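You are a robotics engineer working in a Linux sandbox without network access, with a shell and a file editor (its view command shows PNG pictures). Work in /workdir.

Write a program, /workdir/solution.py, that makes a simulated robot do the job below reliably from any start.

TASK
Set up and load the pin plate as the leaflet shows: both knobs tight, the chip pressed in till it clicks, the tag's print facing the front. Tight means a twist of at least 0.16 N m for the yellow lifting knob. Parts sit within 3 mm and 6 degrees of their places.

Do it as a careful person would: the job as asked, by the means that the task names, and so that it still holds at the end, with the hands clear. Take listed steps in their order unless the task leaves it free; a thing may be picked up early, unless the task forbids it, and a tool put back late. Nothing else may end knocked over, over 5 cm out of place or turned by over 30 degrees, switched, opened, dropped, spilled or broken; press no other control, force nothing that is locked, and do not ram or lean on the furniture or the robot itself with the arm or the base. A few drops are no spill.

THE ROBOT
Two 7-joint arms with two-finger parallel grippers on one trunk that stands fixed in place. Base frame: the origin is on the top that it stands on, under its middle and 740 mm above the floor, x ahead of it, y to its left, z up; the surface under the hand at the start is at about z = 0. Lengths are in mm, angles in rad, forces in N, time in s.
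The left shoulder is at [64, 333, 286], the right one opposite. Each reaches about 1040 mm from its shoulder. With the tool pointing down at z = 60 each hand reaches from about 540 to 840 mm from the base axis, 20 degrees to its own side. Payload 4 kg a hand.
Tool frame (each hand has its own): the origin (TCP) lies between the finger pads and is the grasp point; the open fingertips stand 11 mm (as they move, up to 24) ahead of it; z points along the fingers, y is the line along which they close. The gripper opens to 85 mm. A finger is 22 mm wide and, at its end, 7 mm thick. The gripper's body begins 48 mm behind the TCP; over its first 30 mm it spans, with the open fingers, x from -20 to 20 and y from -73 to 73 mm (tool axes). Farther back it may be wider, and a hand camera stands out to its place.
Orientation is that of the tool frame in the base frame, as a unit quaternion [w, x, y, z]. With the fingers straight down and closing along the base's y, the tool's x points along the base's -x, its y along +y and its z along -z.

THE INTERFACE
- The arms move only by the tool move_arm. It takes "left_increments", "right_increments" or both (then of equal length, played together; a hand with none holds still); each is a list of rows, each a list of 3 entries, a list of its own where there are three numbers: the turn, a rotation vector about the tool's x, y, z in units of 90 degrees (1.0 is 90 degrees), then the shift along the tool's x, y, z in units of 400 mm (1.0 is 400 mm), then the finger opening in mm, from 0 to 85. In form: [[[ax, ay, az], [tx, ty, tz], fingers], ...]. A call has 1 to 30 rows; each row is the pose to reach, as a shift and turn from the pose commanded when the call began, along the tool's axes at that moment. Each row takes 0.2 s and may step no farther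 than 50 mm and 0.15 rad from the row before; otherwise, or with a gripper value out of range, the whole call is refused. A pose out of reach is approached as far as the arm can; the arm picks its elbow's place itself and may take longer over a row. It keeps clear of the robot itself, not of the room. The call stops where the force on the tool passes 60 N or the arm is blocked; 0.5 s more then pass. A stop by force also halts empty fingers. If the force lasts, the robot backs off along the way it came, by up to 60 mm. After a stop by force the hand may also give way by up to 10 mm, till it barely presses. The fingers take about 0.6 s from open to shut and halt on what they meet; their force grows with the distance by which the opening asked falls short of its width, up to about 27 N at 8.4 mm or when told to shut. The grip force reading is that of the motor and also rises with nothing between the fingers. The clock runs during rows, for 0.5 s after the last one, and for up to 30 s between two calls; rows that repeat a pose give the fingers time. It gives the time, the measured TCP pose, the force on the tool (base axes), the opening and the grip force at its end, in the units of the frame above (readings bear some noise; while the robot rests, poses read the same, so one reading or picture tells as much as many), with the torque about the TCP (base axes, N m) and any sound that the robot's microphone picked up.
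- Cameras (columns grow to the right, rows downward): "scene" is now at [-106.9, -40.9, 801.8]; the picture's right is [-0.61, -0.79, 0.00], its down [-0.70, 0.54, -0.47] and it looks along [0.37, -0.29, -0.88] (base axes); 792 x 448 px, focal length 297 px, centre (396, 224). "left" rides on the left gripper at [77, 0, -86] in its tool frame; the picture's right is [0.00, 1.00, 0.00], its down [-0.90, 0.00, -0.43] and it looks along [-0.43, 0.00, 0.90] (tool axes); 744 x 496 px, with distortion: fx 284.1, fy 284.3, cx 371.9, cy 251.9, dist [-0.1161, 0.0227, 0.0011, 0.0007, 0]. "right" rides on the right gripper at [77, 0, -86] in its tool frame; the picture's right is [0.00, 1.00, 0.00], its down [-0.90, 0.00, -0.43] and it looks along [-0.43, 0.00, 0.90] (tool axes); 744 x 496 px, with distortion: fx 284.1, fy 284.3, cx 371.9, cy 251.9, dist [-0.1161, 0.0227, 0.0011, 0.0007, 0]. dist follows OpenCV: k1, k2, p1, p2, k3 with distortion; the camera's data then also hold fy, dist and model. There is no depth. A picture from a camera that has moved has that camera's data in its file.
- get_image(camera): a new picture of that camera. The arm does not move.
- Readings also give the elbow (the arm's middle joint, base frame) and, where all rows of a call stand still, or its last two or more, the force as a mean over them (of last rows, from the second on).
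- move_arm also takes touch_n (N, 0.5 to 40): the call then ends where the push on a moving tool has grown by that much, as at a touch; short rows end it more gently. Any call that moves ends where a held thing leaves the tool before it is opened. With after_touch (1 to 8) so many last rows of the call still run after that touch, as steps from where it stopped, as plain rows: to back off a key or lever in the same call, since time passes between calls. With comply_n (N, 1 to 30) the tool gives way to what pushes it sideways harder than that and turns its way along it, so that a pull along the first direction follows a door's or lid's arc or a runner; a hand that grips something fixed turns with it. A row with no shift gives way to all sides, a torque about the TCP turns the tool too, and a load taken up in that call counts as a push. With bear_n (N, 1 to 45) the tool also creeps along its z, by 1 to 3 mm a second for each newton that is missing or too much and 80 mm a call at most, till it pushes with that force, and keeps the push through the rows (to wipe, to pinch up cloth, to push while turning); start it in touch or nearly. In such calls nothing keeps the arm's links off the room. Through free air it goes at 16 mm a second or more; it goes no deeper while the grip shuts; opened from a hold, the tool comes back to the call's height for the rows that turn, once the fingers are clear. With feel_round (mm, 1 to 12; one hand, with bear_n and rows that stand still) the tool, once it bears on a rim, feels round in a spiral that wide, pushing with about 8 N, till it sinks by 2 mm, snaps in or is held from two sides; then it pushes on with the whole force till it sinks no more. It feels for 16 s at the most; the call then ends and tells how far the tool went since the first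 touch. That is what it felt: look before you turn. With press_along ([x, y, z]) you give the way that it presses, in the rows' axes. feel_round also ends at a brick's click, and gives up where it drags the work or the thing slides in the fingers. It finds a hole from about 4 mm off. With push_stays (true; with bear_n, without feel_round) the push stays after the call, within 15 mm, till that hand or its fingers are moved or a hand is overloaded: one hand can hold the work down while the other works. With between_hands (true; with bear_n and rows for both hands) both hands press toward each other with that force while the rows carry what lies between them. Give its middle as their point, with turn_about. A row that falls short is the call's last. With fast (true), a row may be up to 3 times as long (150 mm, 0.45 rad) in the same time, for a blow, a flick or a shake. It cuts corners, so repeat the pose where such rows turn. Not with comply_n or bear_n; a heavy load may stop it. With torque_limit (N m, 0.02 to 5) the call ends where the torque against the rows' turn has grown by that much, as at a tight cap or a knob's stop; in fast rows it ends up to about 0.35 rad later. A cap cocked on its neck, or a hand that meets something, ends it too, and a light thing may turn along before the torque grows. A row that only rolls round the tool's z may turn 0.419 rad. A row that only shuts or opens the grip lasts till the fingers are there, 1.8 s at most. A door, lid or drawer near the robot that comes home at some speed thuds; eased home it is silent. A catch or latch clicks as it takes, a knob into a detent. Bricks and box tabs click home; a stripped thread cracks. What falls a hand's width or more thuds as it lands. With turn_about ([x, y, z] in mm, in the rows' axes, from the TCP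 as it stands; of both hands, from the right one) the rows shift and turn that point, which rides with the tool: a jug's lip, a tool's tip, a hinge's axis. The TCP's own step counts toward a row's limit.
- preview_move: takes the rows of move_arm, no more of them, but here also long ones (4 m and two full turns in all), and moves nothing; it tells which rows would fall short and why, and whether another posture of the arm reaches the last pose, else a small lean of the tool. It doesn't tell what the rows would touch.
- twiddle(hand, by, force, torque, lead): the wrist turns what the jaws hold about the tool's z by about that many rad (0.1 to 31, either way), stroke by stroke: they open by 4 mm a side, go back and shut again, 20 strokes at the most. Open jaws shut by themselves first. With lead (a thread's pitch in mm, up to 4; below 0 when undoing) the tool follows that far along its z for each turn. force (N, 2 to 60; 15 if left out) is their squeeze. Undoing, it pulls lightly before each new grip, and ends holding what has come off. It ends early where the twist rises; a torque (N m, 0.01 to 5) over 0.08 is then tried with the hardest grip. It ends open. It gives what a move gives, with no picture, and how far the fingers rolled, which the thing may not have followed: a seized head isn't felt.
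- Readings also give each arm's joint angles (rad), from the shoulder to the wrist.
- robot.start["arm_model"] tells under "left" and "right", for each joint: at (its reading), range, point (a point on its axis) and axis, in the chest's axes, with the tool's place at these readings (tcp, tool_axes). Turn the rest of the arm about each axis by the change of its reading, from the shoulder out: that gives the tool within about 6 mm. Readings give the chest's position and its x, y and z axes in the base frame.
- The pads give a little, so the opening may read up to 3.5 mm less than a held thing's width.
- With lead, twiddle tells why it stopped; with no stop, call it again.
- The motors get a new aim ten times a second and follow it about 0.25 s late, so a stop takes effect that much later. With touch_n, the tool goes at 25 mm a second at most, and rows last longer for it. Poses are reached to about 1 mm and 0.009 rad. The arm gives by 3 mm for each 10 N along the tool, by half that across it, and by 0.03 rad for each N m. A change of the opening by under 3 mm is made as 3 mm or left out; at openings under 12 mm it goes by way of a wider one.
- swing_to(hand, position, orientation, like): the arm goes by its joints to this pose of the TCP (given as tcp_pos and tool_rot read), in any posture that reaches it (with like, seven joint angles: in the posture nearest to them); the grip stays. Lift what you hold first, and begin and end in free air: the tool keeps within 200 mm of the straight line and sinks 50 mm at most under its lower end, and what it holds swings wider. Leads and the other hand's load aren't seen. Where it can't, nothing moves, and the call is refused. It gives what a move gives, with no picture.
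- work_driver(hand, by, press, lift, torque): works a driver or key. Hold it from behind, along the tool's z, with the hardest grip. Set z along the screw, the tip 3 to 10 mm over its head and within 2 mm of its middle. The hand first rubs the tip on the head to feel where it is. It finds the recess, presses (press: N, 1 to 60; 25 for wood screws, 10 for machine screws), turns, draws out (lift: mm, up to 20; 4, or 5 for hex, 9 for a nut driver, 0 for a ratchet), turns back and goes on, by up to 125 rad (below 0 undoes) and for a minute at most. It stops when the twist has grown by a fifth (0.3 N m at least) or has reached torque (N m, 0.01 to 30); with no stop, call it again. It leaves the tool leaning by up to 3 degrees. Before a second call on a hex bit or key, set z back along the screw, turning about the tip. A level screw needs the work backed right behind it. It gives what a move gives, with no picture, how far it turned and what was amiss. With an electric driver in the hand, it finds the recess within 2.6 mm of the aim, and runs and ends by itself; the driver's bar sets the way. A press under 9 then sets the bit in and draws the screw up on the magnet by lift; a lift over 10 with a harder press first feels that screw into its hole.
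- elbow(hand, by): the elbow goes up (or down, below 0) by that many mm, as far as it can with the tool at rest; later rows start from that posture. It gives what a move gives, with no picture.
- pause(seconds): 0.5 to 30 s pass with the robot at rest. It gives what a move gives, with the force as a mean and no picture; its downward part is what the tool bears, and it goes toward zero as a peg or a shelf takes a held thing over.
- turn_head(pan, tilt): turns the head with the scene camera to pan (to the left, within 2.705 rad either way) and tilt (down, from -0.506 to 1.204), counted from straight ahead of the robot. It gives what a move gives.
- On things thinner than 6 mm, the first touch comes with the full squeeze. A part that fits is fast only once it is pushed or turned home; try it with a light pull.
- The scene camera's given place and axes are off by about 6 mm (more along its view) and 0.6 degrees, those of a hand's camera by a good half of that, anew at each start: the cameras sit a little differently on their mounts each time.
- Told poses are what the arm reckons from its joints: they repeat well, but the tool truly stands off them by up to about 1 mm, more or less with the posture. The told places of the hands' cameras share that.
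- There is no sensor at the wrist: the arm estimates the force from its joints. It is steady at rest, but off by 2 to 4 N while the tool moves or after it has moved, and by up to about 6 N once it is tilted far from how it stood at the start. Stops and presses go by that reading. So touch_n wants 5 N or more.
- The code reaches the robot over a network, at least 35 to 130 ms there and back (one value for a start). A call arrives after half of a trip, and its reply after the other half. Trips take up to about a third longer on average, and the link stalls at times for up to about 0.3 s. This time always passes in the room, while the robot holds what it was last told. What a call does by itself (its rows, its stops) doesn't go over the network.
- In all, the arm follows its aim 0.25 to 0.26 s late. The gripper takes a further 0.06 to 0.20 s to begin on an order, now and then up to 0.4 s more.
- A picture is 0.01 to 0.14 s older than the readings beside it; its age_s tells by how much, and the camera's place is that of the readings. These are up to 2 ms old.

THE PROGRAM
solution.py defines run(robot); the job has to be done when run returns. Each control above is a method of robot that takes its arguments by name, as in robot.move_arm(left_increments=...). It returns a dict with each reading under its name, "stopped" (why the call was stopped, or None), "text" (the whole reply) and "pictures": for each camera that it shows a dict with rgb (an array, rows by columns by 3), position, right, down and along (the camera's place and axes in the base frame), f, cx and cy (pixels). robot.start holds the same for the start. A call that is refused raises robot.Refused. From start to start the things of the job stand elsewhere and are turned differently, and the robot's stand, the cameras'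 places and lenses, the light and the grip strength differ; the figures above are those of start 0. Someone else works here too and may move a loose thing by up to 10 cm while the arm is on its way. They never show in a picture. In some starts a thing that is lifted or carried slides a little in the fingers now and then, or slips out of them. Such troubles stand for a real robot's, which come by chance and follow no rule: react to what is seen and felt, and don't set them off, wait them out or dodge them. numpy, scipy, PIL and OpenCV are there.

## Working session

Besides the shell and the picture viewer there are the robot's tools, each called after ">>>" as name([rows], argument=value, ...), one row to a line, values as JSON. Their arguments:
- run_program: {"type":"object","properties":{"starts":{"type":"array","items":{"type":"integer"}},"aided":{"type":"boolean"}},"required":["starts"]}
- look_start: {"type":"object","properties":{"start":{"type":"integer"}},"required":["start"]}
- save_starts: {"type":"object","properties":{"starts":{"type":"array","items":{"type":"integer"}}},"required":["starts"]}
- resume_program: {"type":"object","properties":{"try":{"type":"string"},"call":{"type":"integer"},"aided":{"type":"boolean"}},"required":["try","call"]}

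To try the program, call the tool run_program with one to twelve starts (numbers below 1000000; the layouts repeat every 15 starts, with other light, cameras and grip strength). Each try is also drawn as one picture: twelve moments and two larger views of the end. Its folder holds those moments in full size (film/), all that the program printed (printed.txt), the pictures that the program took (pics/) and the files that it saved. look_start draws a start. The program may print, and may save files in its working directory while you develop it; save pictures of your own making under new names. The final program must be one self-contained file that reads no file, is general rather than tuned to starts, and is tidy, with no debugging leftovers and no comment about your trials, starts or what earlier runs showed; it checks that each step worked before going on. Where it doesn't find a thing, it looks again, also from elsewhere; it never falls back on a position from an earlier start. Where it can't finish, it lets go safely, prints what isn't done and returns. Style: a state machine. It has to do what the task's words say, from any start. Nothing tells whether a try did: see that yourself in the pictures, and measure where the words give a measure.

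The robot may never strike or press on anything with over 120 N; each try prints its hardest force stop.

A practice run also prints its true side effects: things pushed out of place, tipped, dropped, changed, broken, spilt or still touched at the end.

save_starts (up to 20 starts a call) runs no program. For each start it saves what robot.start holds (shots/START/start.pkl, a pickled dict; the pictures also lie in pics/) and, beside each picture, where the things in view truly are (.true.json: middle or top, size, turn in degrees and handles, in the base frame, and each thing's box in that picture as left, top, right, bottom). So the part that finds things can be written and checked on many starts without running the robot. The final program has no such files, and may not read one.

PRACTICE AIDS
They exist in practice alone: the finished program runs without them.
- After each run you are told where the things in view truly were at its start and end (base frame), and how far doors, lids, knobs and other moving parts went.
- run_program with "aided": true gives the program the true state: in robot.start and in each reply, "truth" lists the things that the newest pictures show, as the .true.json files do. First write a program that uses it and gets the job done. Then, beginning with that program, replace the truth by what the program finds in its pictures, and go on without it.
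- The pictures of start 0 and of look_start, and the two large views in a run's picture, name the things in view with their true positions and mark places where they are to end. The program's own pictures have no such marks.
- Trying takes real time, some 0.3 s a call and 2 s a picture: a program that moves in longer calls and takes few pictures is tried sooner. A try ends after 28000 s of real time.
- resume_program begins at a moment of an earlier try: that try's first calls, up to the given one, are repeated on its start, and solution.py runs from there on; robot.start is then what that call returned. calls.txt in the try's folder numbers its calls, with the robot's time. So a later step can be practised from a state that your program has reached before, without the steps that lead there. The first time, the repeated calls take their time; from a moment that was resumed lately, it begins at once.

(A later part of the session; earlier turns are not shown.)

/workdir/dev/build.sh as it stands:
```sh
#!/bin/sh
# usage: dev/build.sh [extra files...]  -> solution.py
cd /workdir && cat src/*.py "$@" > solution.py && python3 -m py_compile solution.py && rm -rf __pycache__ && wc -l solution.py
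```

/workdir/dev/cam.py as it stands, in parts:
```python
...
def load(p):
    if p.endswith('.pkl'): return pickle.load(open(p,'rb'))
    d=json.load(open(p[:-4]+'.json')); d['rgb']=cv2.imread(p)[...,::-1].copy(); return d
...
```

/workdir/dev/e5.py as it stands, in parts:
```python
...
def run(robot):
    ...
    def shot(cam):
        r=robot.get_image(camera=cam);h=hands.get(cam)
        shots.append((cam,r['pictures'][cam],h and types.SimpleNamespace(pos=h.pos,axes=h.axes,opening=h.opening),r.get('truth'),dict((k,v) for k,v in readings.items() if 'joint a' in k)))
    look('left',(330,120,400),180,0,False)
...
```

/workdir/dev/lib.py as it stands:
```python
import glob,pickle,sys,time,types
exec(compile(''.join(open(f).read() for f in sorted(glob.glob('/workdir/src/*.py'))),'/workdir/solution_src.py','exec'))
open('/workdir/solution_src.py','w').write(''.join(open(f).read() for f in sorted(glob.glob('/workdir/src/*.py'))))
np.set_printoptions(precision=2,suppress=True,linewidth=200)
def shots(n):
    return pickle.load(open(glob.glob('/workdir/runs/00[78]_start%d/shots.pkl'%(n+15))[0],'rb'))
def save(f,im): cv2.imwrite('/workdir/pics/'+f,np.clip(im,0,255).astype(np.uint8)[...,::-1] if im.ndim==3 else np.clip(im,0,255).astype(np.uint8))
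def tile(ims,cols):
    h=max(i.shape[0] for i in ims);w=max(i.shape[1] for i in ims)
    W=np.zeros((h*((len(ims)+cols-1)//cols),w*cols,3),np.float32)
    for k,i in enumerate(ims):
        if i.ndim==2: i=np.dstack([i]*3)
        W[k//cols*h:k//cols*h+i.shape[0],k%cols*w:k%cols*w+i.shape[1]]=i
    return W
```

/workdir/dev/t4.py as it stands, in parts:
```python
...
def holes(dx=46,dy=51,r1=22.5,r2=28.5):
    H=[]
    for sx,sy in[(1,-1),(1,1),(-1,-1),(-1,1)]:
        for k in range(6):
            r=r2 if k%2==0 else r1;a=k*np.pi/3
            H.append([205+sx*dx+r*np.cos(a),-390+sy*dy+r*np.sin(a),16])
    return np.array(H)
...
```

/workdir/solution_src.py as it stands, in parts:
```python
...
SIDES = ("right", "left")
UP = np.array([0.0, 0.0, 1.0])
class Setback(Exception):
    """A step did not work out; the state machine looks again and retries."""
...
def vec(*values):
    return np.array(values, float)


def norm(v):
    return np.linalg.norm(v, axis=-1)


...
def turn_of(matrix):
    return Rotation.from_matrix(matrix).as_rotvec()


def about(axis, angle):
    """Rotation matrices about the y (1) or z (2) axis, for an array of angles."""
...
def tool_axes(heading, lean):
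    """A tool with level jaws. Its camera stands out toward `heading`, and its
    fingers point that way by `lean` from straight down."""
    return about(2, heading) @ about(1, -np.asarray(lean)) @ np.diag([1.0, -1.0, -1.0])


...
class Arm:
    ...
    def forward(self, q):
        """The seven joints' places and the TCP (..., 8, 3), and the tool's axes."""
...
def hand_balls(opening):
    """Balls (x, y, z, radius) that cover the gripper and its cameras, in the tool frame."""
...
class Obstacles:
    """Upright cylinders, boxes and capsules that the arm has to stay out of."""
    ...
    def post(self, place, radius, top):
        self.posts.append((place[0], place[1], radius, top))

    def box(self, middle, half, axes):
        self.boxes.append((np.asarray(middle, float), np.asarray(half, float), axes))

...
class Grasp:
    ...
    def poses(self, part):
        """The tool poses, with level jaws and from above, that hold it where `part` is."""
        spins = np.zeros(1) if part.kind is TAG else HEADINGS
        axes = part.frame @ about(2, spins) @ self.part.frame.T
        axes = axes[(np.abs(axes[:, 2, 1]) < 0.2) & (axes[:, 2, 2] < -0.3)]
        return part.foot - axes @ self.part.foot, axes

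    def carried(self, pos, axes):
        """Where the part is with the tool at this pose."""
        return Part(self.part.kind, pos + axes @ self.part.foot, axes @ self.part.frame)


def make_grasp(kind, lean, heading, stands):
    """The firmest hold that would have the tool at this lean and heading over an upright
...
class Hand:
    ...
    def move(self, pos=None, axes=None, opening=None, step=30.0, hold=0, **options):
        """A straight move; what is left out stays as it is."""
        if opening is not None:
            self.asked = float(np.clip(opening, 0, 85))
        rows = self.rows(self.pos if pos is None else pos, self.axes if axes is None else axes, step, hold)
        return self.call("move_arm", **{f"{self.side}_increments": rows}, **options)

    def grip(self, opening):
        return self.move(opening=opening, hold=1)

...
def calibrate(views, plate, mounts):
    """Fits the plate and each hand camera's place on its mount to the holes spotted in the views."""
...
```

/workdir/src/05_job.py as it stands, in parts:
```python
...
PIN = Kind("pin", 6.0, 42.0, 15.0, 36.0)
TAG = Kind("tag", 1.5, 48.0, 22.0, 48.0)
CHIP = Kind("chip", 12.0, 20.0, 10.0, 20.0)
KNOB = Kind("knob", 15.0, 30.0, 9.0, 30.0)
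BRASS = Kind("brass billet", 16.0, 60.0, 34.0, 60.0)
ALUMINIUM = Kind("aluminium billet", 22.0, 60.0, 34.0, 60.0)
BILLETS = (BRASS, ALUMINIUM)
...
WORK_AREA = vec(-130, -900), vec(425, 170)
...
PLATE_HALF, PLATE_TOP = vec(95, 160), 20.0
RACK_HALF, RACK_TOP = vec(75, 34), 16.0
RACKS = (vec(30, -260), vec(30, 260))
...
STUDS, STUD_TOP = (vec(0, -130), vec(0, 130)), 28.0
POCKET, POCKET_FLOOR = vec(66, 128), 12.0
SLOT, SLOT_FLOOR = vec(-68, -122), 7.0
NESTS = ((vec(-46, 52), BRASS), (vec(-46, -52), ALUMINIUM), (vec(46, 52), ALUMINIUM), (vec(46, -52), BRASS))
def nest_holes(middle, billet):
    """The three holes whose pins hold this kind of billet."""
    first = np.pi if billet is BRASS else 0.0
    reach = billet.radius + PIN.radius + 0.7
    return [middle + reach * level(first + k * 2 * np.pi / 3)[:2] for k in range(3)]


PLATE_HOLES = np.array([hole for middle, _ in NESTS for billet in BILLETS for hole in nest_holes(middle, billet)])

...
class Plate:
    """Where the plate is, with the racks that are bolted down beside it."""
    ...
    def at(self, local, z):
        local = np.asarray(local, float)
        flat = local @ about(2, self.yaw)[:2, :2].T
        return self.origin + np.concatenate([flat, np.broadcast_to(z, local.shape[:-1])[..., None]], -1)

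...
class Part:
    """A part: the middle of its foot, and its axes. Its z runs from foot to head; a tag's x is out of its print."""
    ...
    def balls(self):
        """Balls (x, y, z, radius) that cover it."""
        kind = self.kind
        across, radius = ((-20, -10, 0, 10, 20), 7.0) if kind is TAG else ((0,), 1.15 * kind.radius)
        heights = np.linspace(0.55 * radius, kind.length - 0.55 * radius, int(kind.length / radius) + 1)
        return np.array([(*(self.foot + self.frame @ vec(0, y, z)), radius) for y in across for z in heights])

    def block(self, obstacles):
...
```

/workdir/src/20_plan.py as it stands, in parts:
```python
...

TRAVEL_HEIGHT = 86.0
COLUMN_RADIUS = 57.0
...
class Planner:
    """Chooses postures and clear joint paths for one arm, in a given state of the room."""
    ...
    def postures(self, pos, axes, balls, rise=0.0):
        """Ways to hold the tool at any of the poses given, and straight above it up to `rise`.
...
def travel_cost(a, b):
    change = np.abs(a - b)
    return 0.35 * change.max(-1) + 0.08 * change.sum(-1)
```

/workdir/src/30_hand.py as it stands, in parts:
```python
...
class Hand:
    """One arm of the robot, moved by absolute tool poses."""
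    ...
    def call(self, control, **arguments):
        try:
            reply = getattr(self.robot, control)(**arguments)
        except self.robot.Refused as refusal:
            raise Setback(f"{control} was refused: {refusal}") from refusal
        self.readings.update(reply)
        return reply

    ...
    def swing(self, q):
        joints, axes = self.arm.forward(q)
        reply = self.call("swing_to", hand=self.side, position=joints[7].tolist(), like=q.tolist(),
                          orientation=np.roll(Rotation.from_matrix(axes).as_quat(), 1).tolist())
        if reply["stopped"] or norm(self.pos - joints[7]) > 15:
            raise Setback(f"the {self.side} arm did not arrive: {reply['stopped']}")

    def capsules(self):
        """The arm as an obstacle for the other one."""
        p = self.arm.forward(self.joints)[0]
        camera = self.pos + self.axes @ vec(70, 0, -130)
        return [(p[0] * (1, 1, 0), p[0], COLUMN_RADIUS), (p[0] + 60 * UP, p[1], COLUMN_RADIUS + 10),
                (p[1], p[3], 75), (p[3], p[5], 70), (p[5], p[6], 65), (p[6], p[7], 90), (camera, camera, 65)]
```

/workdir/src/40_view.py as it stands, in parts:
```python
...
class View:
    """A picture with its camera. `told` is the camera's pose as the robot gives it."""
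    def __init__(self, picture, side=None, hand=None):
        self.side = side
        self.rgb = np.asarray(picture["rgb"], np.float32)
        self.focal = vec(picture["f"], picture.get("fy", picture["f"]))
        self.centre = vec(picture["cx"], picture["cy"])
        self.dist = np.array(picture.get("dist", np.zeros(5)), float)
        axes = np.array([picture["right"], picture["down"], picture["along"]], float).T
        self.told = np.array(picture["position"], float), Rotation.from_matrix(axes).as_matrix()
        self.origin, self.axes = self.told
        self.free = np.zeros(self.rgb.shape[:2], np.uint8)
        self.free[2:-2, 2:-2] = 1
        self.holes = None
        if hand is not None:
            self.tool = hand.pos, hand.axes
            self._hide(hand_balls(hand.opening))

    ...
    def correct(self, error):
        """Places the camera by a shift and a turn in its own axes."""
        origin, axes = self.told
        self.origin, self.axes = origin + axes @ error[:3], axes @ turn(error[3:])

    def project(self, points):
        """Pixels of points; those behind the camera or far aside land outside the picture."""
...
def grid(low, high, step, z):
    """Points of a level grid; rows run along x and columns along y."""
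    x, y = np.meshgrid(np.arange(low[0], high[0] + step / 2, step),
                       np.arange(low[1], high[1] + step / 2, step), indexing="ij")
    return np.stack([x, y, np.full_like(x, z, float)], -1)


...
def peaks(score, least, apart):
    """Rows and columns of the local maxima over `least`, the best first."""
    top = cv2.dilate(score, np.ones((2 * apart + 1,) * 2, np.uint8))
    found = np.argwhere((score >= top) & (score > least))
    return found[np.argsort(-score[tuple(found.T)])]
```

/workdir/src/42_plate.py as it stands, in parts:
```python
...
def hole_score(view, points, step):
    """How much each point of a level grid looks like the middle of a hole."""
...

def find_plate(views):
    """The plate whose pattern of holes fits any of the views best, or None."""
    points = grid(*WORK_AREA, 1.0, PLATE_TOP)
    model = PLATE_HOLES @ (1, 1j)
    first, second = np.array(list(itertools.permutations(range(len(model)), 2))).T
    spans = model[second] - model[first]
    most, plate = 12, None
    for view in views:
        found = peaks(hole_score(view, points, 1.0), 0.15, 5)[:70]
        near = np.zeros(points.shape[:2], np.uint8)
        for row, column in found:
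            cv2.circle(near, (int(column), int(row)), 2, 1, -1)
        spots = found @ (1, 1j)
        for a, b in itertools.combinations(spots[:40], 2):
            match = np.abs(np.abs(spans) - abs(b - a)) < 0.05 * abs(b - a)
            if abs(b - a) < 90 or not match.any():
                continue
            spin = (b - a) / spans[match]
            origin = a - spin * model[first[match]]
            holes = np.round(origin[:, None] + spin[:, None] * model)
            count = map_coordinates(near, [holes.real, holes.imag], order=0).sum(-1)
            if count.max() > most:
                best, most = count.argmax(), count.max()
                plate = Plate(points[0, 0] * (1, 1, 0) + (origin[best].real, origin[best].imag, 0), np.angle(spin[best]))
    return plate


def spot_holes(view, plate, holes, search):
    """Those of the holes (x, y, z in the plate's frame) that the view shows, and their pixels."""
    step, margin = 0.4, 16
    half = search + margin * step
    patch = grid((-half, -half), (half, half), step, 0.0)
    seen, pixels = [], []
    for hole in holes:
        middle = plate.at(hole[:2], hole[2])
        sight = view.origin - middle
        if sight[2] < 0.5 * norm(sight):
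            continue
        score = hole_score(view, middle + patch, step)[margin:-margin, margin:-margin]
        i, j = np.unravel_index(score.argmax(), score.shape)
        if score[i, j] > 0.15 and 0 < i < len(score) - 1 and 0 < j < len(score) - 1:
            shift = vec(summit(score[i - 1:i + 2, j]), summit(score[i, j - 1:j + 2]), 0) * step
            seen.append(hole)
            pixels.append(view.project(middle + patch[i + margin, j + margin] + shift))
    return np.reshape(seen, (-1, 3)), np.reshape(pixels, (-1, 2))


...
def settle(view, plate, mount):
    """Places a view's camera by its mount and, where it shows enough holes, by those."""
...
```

```bash
cd /workdir && python3 - <<'E'
s=open('src/42_plate.py').read()
a=s.index('def find_plate');b=s.index('def spot_holes')
s=s[:a]+'''def match_plate(view):
    """Searches a view for the plate's pattern of holes. Notes the holes that fit, and gives the plate or None."""
    points = grid(*WORK_AREA, 1.0, PLATE_TOP)
    found = points[tuple(peaks(hole_score(view, points, 1.0), 0.15, 5)[:70].T)]
    spots, model = found[:, :2] @ (1, 1j), PLATE_HOLES[:, :2] @ (1, 1j)
    first, second = np.array(list(itertools.permutations(range(len(model)), 2))).T
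    spans = model[second] - model[first]
    most, plate = 11, None
    for a, b in itertools.combinations(spots[:30], 2):
        alike = np.abs(np.abs(spans) - abs(b - a)) < 0.06 * abs(b - a)
        if abs(b - a) < 90 or not alike.any():
            continue
        spin = (b - a) / spans[alike]
        origin = a - spin * model[first[alike]]
        apart = np.abs((origin[:, None] + spin[:, None] * model)[..., None] - spots)
        fits = apart.min(-1) < 2.2
        best = fits.sum(-1).argmax()
        if fits[best].sum() > most:
            most = fits[best].sum()
            plate = Plate(vec(origin[best].real, origin[best].imag, 0), np.angle(spin[best]))
            view.holes = PLATE_HOLES[fits[best]], view.project(found[apart[best].argmin(-1)[fits[best]]])
    return plate


'''+s[b:]
open('src/42_plate.py','w').write(s)
s=open('src/05_job.py').read()
s=s.replace('''PLATE_HOLES = np.array([hole for middle, _ in NESTS for billet in BILLETS for hole in nest_holes(middle, billet)])''','''PLATE_HOLES = np.array([(*hole, PLATE_TOP) for middle, _ in NESTS for kind in BILLETS for hole in nest_holes(middle, kind)])''')
open('src/05_job.py','w').write(s)
s=open('src/40_view.py').read()
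s=s.replace("self.holes = None","self.holes = np.zeros((0, 3)), np.zeros((0, 2))")
open('src/40_view.py','w').write(s)
s=open('src/20_plan.py').read()
s=s.replace("TRAVEL_HEIGHT = 86.0","TRAVEL_HEIGHT = 76.0")
open('src/20_plan.py','w').write(s)
E
cat > src/50_cell.py <<'E'
# ------------------------------------------- the robot, and what it knows

PARKING = {"right": (vec(330, -760, 400), np.radians(300)), "left": (vec(330, 160, 400), np.radians(180))}
LEANS = np.radians([0, 12, 24, 36, 47, -24, -40, 60])
CAMERA = vec(77, 0, -86)


@dataclass
class Station:
    """A tool pose at a part or its place, and the posture that is `rise` above it."""
    pos: np.ndarray
    axes: np.ndarray
    rise: float
    above: np.ndarray


@dataclass
class Transfer:
    cost: float
    hand: Hand
    grasp: Grasp
    opening: float
    pick: Station
    place: Station


class Cell:
    def __init__(self, robot):
        self.robot = robot
        self.readings = dict(robot.start)
        self.hands = {side: Hand(robot, self.readings, side) for side in SIDES}
        self.mounts = {side: np.zeros(6) for side in SIDES}
        self.plate, self.leaflet = None, None
        self.parts = []
        self.parked = {}

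    def planner(self, hand, without=None, other=None):
        """A planner for one arm. `other` is the other arm's posture, if not its present one."""
        fixtures, things = Obstacles(), Obstacles()
        fixtures.box((70, 0, -50), (360, 950, 50), np.eye(3))
        things.post((0, 0), 52, 85)
        things.box((15, 0, 95), (68, 35, 22), np.eye(3))
        things.capsule((0, 0, 100), (-150, 0, 740), 35)
        things.capsule((-130, 0, 790), (-130, 0, 790), 110)
        things.box((-137, -400, 100), (100, 500, 220), about(1, -np.radians(25)))
        if self.plate:
            frame = about(2, self.plate.yaw)
            blocks = [((0, 0), PLATE_HALF, PLATE_TOP), ((0, 0), (10, 182), 8)]
            blocks += [(stud, (4, 4), STUD_TOP) for stud in STUDS]
            blocks += [(rack, half, top) for rack in RACKS for half, top in ((RACK_HALF, RACK_TOP), ((9, 52), 8))]
            for middle, half, top in blocks:
                fixtures.box(self.plate.at(middle, 0), (*half, top), frame)
        for part in self.parts:
            if part is not without:
                part.block(things)
        partner = self.partner(hand)
        for capsule in partner.capsules(partner.joints if other is None else other):
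            things.capsule(*capsule)
        return Planner(hand.arm, fixtures, things)

    def partner(self, hand):
        return self.hands[SIDES[1 - SIDES.index(hand.side)]]

    def go(self, hand, q, balls, without=None):
        path = self.planner(hand, without).path(hand.joints, q, balls)
        if path is None:
            raise Setback(f"the {hand.side} arm has no clear way")
        for posture in path:
            hand.swing(posture)

    def viewpoint(self, hand, camera, headings, lean, other=None):
        """A posture that has the hand's camera at a place, or None."""
        axes = tool_axes(headings, np.full(len(headings), lean))
        cost, _, q = self.planner(hand, other=other).postures(camera - axes @ CAMERA, axes, hand_balls(85))
        return q[np.argmin(cost + travel_cost(q, hand.joints))] if len(cost) else None

    def parking(self, hand):
        if hand.side not in self.parked:
            camera, heading = PARKING[hand.side]
            self.parked[hand.side] = self.viewpoint(hand, camera, np.array([heading]), 0.0)
        return self.parked[hand.side]

    def park(self, hand):
        if norm(hand.arm.forward(self.parking(hand))[0][7] - hand.pos) > 10:
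            self.go(hand, self.parking(hand), hand_balls(hand.opening))

    def picture(self, hand):
        view = View(hand.call("get_image", camera=hand.side)["pictures"][hand.side], hand.side, hand)
        view.correct(self.mounts[hand.side])
        if self.plate:
            view.holes = spot_holes(view, self.plate, PLATE_HOLES, 3.0)
            settle(view, self.plate, self.mounts[hand.side])
        return view

    def plan(self, part, goal, sides=SIDES, leans=LEANS):
        """The easiest way for one hand to take a part to a goal in one grip, or None."""
        best = None
        headings = np.radians([90, -90, 0, 180] if part.kind is TAG else [0])
        grasps = [make_grasp(part.kind, lean, heading, (part, goal)) for lean in leans for heading in headings]
        for side in sides:
            hand = self.hands[side]
            planner = self.planner(hand, part, self.parking(self.partner(hand)))
            for grasp in filter(None, grasps):
                opening = min(grasp.width + 12, 85)
                ends = []
                for spot in (part, goal):
                    pos, axes = grasp.poses(spot)
                    rise = TRAVEL_HEIGHT + 4 - spot.foot[2] + spot.kind.radius * (not spot.upright)
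                    cost, pose, q = planner.postures(pos, axes, np.r_[hand_balls(opening), hand_balls(grasp.width)], rise)
                    if not len(cost):
                        break
                    ends.append((cost, pos[pose], axes[pose], rise, q))
                else:
                    (pick_cost, *pick), (place_cost, *place) = ends
                    cost = ((pick_cost + travel_cost(pick[3], hand.joints))[:, None] + place_cost
                            + travel_cost(pick[3][:, None], place[3]))
                    i, j = np.unravel_index(cost.argmin(), cost.shape)
                    if best is None or cost[i, j] < best.cost:
                        stations = (Station(pos[k], axes[k], rise, q[k]) for k, (pos, axes, rise, q) in ((i, pick), (j, place)))
                        best = Transfer(cost[i, j], hand, grasp, opening, *stations)
        return best


E
python3 - <<'E'
s=open('/workdir/src/30_hand.py').read()
s=s.replace('''    def capsules(self):
        """The arm as an obstacle for the other one."""
        p = self.arm.forward(self.joints)[0]
        camera = self.pos + self.axes @ vec(70, 0, -130)''','''    def capsules(self, q):
        """The arm in a posture, as an obstacle for the other one."""
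        p, axes = self.arm.forward(q)
        camera = p[7] + axes @ vec(70, 0, -130)''')
open('/workdir/src/30_hand.py','w').write(s)
E
cat > dev/fake.py <<'E'
T=pickle.load(open('/workdir/dev/truth.pkl','rb'))
KN={'nest pin':PIN,'green order tag':TAG,'blue data chip':CHIP,'yellow lifting knob':KNOB,'brass billet':BRASS,'aluminium billet':ALUMINIUM}
def true_parts(L):
    P=[]
    for o in L:
        k=KN.get(o['name'])
        if not k: continue
        c=np.array(o['centre'])
        if o['tilt'] in(0,180): P.append(Part(k,c-UP*k.length/2))
        else:
            ry=np.round((c[1]+130)/520)*520-130 if abs(c[1]+686)>3 else -750
            f=about(2,np.sign(c[1]-ry)*np.pi/2)@about(1,np.pi/2);P.append(Part(k,c-f[:,2]*21,f))
    return P
def fake_cell(n):
    st=pickle.load(open('/workdir/shots/%d/start.pkl'%n,'rb'))
    c=Cell(types.SimpleNamespace(start=st));c.parts=true_parts(T[n]);c.plate=Plate(vec(200,{1:-440,8:-490,9:-490}.get(n,-390),0),0.)
    return c
def lean_of(ax): return np.degrees(np.arcsin(ax[2,0])),np.degrees(np.arctan2(ax[0,1],-ax[1,1]))
def show(t):
    if t is None: return 'NONE'
    return '%s c%.1f pick(l%.0f h%.0f) place(l%.0f h%.0f)'%(t.hand.side,t.cost,*lean_of(t.pick.axes),*lean_of(t.place.axes))
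E
cat > dev/t12.py <<'E'
exec(open('/workdir/dev/lib.py').read());exec(open('/workdir/dev/fake.py').read())
for n in map(int,sys.argv[1:]):
    c=fake_cell(n);pl=c.plate
    print('layout',n,[c.parking(h) for h in c.hands.values()])
    goals=[Part(PIN,pl.at(h,8)) for m,k in NESTS for h in nest_holes(m,k)]
    goals+=[Part(TAG,pl.at(SLOT,7)),Part(CHIP,pl.at(POCKET,12))]+[Part(KNOB,pl.at(s,22)) for s in STUDS]+[Part(k,pl.at(m,20)) for m,k in NESTS]
    done=[]
    for g in goals:
        t0=time.time()
        C=sorted([p for p in c.parts if p.kind is g.kind and p not in done],key=lambda p:norm(p.foot-g.foot)-1000*(not p.upright))
        if not C: print('  missing',g.kind.name);continue
        for p in C[:3]:
            t=c.plan(p,g)
            if t: break
            print('     no way',p.foot)
        print('  ',g.kind.name,p.foot,g.foot,show(t),'%.1fs'%(time.time()-t0))
        p.foot=g.foot;p.frame=g.frame;done.append(p)
E
python3 dev/t12.py 0 2
```

```text
layout 0 [array([-1.01,  0.3 ,  0.  ,  1.48, -0.  ,  1.36, -0.04]), array([ 0.45,  0.19, -0.  ,  1.62,  0.  ,  1.33,  2.69])]
     no way [ 214. -148.    4.]
   pin [ 250. -148.    4.] [ 131.3 -338.     8. ] right c4.7 pick(l60 h105) place(l60 h180) 1.1s
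   pin [ 214. -148.    4.] [ 165.35 -357.66    8.  ] left c1.5 pick(l36 h150) place(l36 h-150) 0.6s
   pin [ 286. -148.    4.] [ 165.35 -318.34    8.  ] left c1.8 pick(l60 h-165) place(l60 h-150) 0.7s
   pin [ 214. -632.    4.] [ 182.7 -442.     8. ] right c2.1 pick(l24 h-150) place(l24 h150) 0.5s
   pin [ 250. -632.    4.] [ 139.65 -417.15    8.  ] right c2.5 pick(l36 h180) place(l36 h150) 0.5s
   pin [ 214. -668.    4.] [ 139.65 -466.85    8.  ] right c1.4 pick(l24 h180) place(l24 h120) 0.5s
   pin [ 286. -112.    4.] [ 274.7 -338.     8. ] left c0.6 pick(l36 h180) place(l36 h-150) 0.9s
   pin [ 214. -112.    4.] [ 231.65 -313.15    8.  ] left c0.8 pick(l12 h165) place(l12 h-165) 0.8s
   pin [ 250. -112.    4.] [ 231.65 -362.85    8.  ] left c0.9 pick(l24 h180) place(l24 h-120) 0.8s
   pin [ 286. -632.    4.] [ 223.3 -442.     8. ] right c1.4 pick(l-24 h-90) place(l-24 h-30) 0.5s
   pin [ 250. -668.    4.] [ 257.35 -461.66    8.  ] right c0.9 pick(l24 h180) place(l24 h165) 0.5s
   pin [ 286. -668.    4.] [ 257.35 -422.34    8.  ] right c1.3 pick(l47 h-150) place(l47 h-150) 0.5s
   tag [ 170. -650.    3.] [ 132. -512.    7.] right c1.1 pick(l-24 h-90) place(l-24 h-90) 0.4s
   chip [ 106. -133.    0.] [ 266. -262.   12.] left c0.5 pick(l36 h150) place(l36 h-165) 0.8s
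   knob [  50. -654.    0.] [ 200. -520.   22.] right c0.9 pick(l36 h165) place(l36 h150) 0.5s
   knob [  29. -158.    0.] [ 200. -260.   22.] left c1.1 pick(l60 h180) place(l60 h-150) 0.5s
   brass billet [ 344. -316.    0.] [ 154. -338.   20.] left c1.4 pick(l47 h-135) place(l47 h-150) 0.7s
     no way [ -38. -703.    0.]
   aluminium billet [286.  40.   0.] [ 154. -442.   20.] left c1.7 pick(l60 h-165) place(l60 h-120) 0.9s
     no way [ -38. -703.    0.]
   aluminium billet [ -38. -703.    0.] [ 246. -338.   20.] NONE 0.2s
   brass billet [ 343. -739.    0.] [ 246. -442.   20.] right c1.7 pick(l-40 h-150) place(l-40 h-60) 0.5s
layout 2 [array([-1.01,  0.3 ,  0.  ,  1.48, -0.  ,  1.36, -0.04]), array([ 0.45,  0.19, -0.  ,  1.62,  0.  ,  1.33,  2.69])]
   pin [ 207. -615.    6.] [ 131.3 -338.     8. ] left c3.2 pick(l50 h-90) place(l-40 h15) 0.1s
   pin [ 214. -148.    4.] [ 165.35 -357.66    8.  ] left c2.1 pick(l36 h180) place(l36 h-150) 0.6s
   pin [ 250. -148.    4.] [ 165.35 -318.34    8.  ] left c2.0 pick(l36 h180) place(l36 h-150) 0.6s
   pin [ 250. -632.    4.] [ 182.7 -442.     8. ] right c2.0 pick(l24 h150) place(l24 h150) 0.5s
   pin [ 286. -632.    4.] [ 139.65 -417.15    8.  ] right c1.8 pick(l36 h-150) place(l36 h150) 0.5s
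   pin [ 214. -668.    4.] [ 139.65 -466.85    8.  ] right c1.4 pick(l24 h180) place(l24 h120) 0.4s
   pin [ 286. -148.    4.] [ 274.7 -338.     8. ] left c1.3 pick(l12 h-120) place(l12 h-105) 0.8s
   pin [ 214. -112.    4.] [ 231.65 -313.15    8.  ] left c1.0 pick(l12 h165) place(l12 h-165) 0.8s
   pin [ 250. -112.    4.] [ 231.65 -362.85    8.  ] left c1.1 pick(l24 h180) place(l24 h-120) 0.8s
   pin [ 250. -668.    4.] [ 223.3 -442.     8. ] right c1.0 pick(l24 h180) place(l24 h150) 0.5s
   pin [ 286. -668.    4.] [ 257.35 -461.66    8.  ] right c0.8 pick(l36 h-165) place(l36 h180) 0.5s
   pin [ 286. -112.    4.] [ 257.35 -422.34    8.  ] left c1.0 pick(l47 h180) place(l47 h-135) 0.8s
   tag [ 170. -650.    3.] [ 132. -512.    7.] right c1.4 pick(l-40 h-90) place(l-40 h-90) 0.4s
   chip [ 168. -126.   16.] [ 266. -262.   12.] left c0.6 pick(l47 h165) place(l47 h-150) 0.8s
   knob [  69. -676.    0.] [ 200. -520.   22.] right c0.9 pick(l36 h165) place(l36 h150) 0.5s
   knob [  42. -199.    0.] [ 200. -260.   22.] left c1.1 pick(l36 h-165) place(l36 h-135) 0.4s
   brass billet [ 110. -203.    0.] [ 154. -338.   20.] left c1.4 pick(l47 h165) place(l47 h-165) 0.5s
   aluminium billet [ 317. -537.    0.] [ 154. -442.   20.] right c1.3 pick(l47 h-150) place(l47 h180) 0.6s
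   aluminium billet [  31. -107.    0.] [ 246. -338.   20.] left c1.3 pick(l60 h165) place(l60 h-120) 0.6s
   brass billet [  47. -774.    0.] [ 246. -442.   20.] right c1.8 pick(l47 h180) place(l47 h180) 0.5s
```

```bash
cd /workdir && cat > dev/xlib.py <<'E'

import pickle,time,types
LOG=open('log.txt','a');SHOTS=[]
def log(*a):
    print(*a,file=LOG,flush=True)
def brief(h,r,tag=''):
    t=r['text'];extra=[l for l in t.split('\n') if not l.startswith(('left_','right_','chest','head','clock','truth'))]
    log('  ',tag,'t%.1f'%r['clock'],'pos',h.pos,'F',h.force,'T',np.array(r[h.side+'_ft_torque']),'open',h.opening,'gf',r[h.side+'_gripper_force'],'stop',r['stopped'],' | '.join(extra)[:600])
def snap(c,h,tag):
    r=h.call('get_image',camera=h.side);p=r['pictures'][h.side]
    v=View(p,h.side,h);v.correct(c.mounts[h.side])
    if c.plate:
        v.holes=spot_holes(v,c.plate,PLATE_HOLES,3.0);settle(v,c.plate,c.mounts[h.side])
    SHOTS.append((tag,h.side,p,types.SimpleNamespace(pos=h.pos,axes=h.axes,opening=h.opening),r.get('truth')))
    v.truth=r.get('truth');return v
def truth_near(v,p,d=30):
    t=v.truth or [];t=t['things'] if isinstance(t,dict) else t
    return [(o['name'],o['centre'],o['tilt'],o['yaw']) for o in t if norm(np.array(o['centre'])-p)<d]
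def told(v,p):
    return v.reckoned[0]+v.reckoned[1]@v.axes.T@(p-v.origin)
def survey(c):
    V=[]
    c.park(c.hands['left'])
    for side,cam,heading,lean in[('right',(80,-660,400),180,5),('right',(250,-480,250),200,25),('right',(340,-400,330),350,0),('right',(330,-480,250),300,-10),('right',None,0,0),('left',(130,-110,380),180,5),('left',(230,-280,300),230,20),('left',(310,-260,330),330,5)]:
        h=c.hands[side]
        if cam is None: c.park(h);continue
        q=c.viewpoint(h,vec(*cam),np.radians(heading+vec(-10,0,10)),np.radians(lean));c.go(h,q,hand_balls(85));V.append(snap(c,h,'survey'))
    pl=[match_plate(v) for v in V];plate=pl[int(np.argmax([len(v.holes[0]) for v in V]))]
    plate,c.mounts=calibrate(V,plate,c.mounts)
    for v in V: v.correct(c.mounts[v.side]);v.holes=spot_holes(v,plate,PLATE_HOLES,3.)
    c.plate,c.mounts=calibrate(V,plate,c.mounts);log(c.plate,c.mounts)
    pickle.dump((c.plate.origin,c.plate.yaw,c.mounts),open('cal.pkl','wb'))
def load_cal(c,path):
    o,y,c.mounts=pickle.load(open(path,'rb'));c.plate=Plate(o,y)
def pick(c,part,goal,sides=SIDES,leans=LEANS):
    t=c.plan(part,goal,sides,leans);log(part.kind.name,part.foot,goal.foot,show(t),t.grasp.part.foot);h=t.hand
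    c.park(c.partner(h));h.grip(t.opening)
    c.go(h,t.pick.above,hand_balls(t.opening))
    v=snap(c,h,'prepick '+part.kind.name);bias=told(v,part.middle)-part.middle;log('   bias',bias,len(v.holes[0]))
    brief(h,h.move(t.pick.pos+bias+25*UP,t.pick.axes),'down1')
    v=snap(c,h,'near '+part.kind.name)
    brief(h,h.move(t.pick.pos+bias,t.pick.axes,touch_n=10),'down2');log('   err',h.pos-t.pick.pos-bias,np.degrees(turn_of(h.axes@t.pick.axes.T)))
    brief(h,h.grip(0),'grip')
    snap(c,h,'gripped '+part.kind.name)
    brief(h,h.move(h.pos+20*UP,step=8),'lift1')
    brief(h,h.move(t.pick.pos+t.pick.rise*UP),'lift2')
    v=snap(c,h,'lifted '+part.kind.name);log('   truth',truth_near(v,h.pos,45),'expected',t.grasp.carried(h.pos,h.axes).middle)
    c.go(h,t.place.above,np.r_[hand_balls(h.opening),t.grasp.part.balls()],part)
    v=snap(c,h,'preplace '+part.kind.name);t.bias=told(v,goal.middle)-goal.middle;log('   bias',t.bias,len(v.holes[0]),'truth',truth_near(v,h.pos,45),'expected',t.grasp.carried(h.pos,h.axes).middle)
    return t
def release(c,t,part,goal):
    h=t.hand
    brief(h,h.grip(t.opening),'open')
    brief(h,h.move(h.pos+20*UP,step=10),'up');h.move(t.place.pos+t.place.rise*UP,t.place.axes)
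    v=snap(c,h,'placed '+part.kind.name);log('   truth',truth_near(v,goal.middle),'goal',goal.middle)
    part.foot,part.frame=goal.foot,goal.frame
def nearest(c,kind,p): return min((q for q in c.parts if q.kind is kind),key=lambda q:norm(q.foot[:2]-p))
np.set_printoptions(precision=2,suppress=True,linewidth=250)
E
cat > dev/x1.py <<'E'
def run(robot):
  c=Cell(robot)
  try:
    survey(c);c.parts=true_parts(T[0]);pl=c.plate
    for p in c.parts: p.foot=pl.at(p.foot[:2]-(200,-390),p.foot[2])
    H=[h for m,k in NESTS for h in nest_holes(m,k)]
    for src,hole,off in[((214,-148),6,0),((250,-148),7,1),((214,-112),8,2),((214,-632),9,0),((250,-632),10,1),((214,-668),11,0)]:
        part=nearest(c,PIN,src);goal=Part(PIN,pl.at(H[hole],8));t=pick(c,part,goal);h=t.hand
        aim=t.place.pos+t.bias+vec(off,0,0)
        brief(h,h.move(aim+17*UP,t.place.axes),'down1');log('   err',h.pos-aim-17*UP,np.degrees(turn_of(h.axes@t.place.axes.T)))
        v=snap(c,h,'overhole');log('   bias',told(v,goal.middle)-goal.middle,len(v.holes[0]))
        brief(h,h.move(aim-2*UP,t.place.axes,touch_n=8,step=4),'insert');log('   err',h.pos-aim)
        brief(h,h.call('pause',seconds=.5),'pause')
        if h.pos[2]-aim[2]>3:
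            brief(h,h.move(bear_n=12,feel_round=4,press_along=(h.axes.T@-UP).tolist(),hold=1),'feel');log('   err',h.pos-aim)
        snap(c,h,'inserted')
        release(c,t,part,goal)
  finally: pickle.dump(SHOTS,open('shots.pkl','wb'))
E
dev/build.sh dev/xlib.py dev/fake.py dev/x1.py
```

```text
959 solution.py
```

>>> run_program(starts=[0], aided=true)

```text
start 0: the program ran to its end; ended at 195 s after 153 calls; force stops 0; side effects: none; picture: runs/009_start0/film.png
truly, at the start (base frame, mm): nest pin middle [286.0, -668.0, 25.0], turned 90.0 degrees; nest pin middle [286.0, -632.0, 25.0], turned 90.0 degrees; nest pin middle [250.0, -668.0, 25.0], turned 90.0 degrees; nest pin middle [286.0, -148.0, 25.0], turned 90.0 degrees; nest pin middle [286.0, -112.0, 25.0], turned 90.0 degrees; nest pin middle [250.0, -148.0, 25.0], turned 90.0 degrees; nest pin middle [250.0, -632.0, 25.0], turned 90.0 degrees; nest pin middle [214.0, -668.0, 25.0], turned 90.0 degrees; nest pin middle [214.0, -632.0, 25.0], turned 90.0 degrees; nest pin middle [250.0, -112.0, 25.0], turned 90.0 degrees; nest pin middle [214.0, -148.0, 25.0], turned 90.0 degrees; nest pin middle [214.0, -112.0, 25.0], turned 90.0 degrees; brass billet middle [343.0, -739.0, 30.0], turned 109.0 degrees; aluminium billet middle [286.0, 40.0, 30.0], turned -28.0 degrees; aluminium billet middle [-38.0, -703.0, 30.0], turned 36.0 degrees; brass billet middle [344.0, -316.0, 30.0], turned 36.0 degrees
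truly, at the end (base frame, mm): nest pin middle [286.0, -668.0, 25.0], turned 90.0 degrees; nest pin middle [286.0, -632.0, 25.0], turned 90.0 degrees; nest pin middle [250.0, -668.0, 25.0], turned 90.0 degrees; nest pin middle [232.0, -313.0, 29.0], turned 90.0 degrees; nest pin middle [257.0, -462.0, 29.0], turned 95.0 degrees; nest pin middle [258.0, -422.0, 29.0], turned 120.0 degrees; nest pin middle [224.0, -442.0, 29.0], turned 105.0 degrees; nest pin middle [250.0, -112.0, 25.0], turned 90.0 degrees; nest pin middle [275.0, -338.0, 29.0], turned 75.0 degrees; nest pin middle [232.0, -363.0, 29.0], turned 150.0 degrees; brass billet middle [343.0, -739.0, 30.0], turned 109.0 degrees; aluminium billet middle [286.0, 40.0, 30.0], turned -28.0 degrees; aluminium billet middle [-38.0, -703.0, 30.0], turned 36.0 degrees; brass billet middle [344.0, -316.0, 30.0], turned 36.0 degrees; green order tag middle [170.0, -650.0, 27.0], turned 90.0 degrees; yellow lifting knob middle [50.0, -654.0, 15.0], turned -2.0 degrees
```

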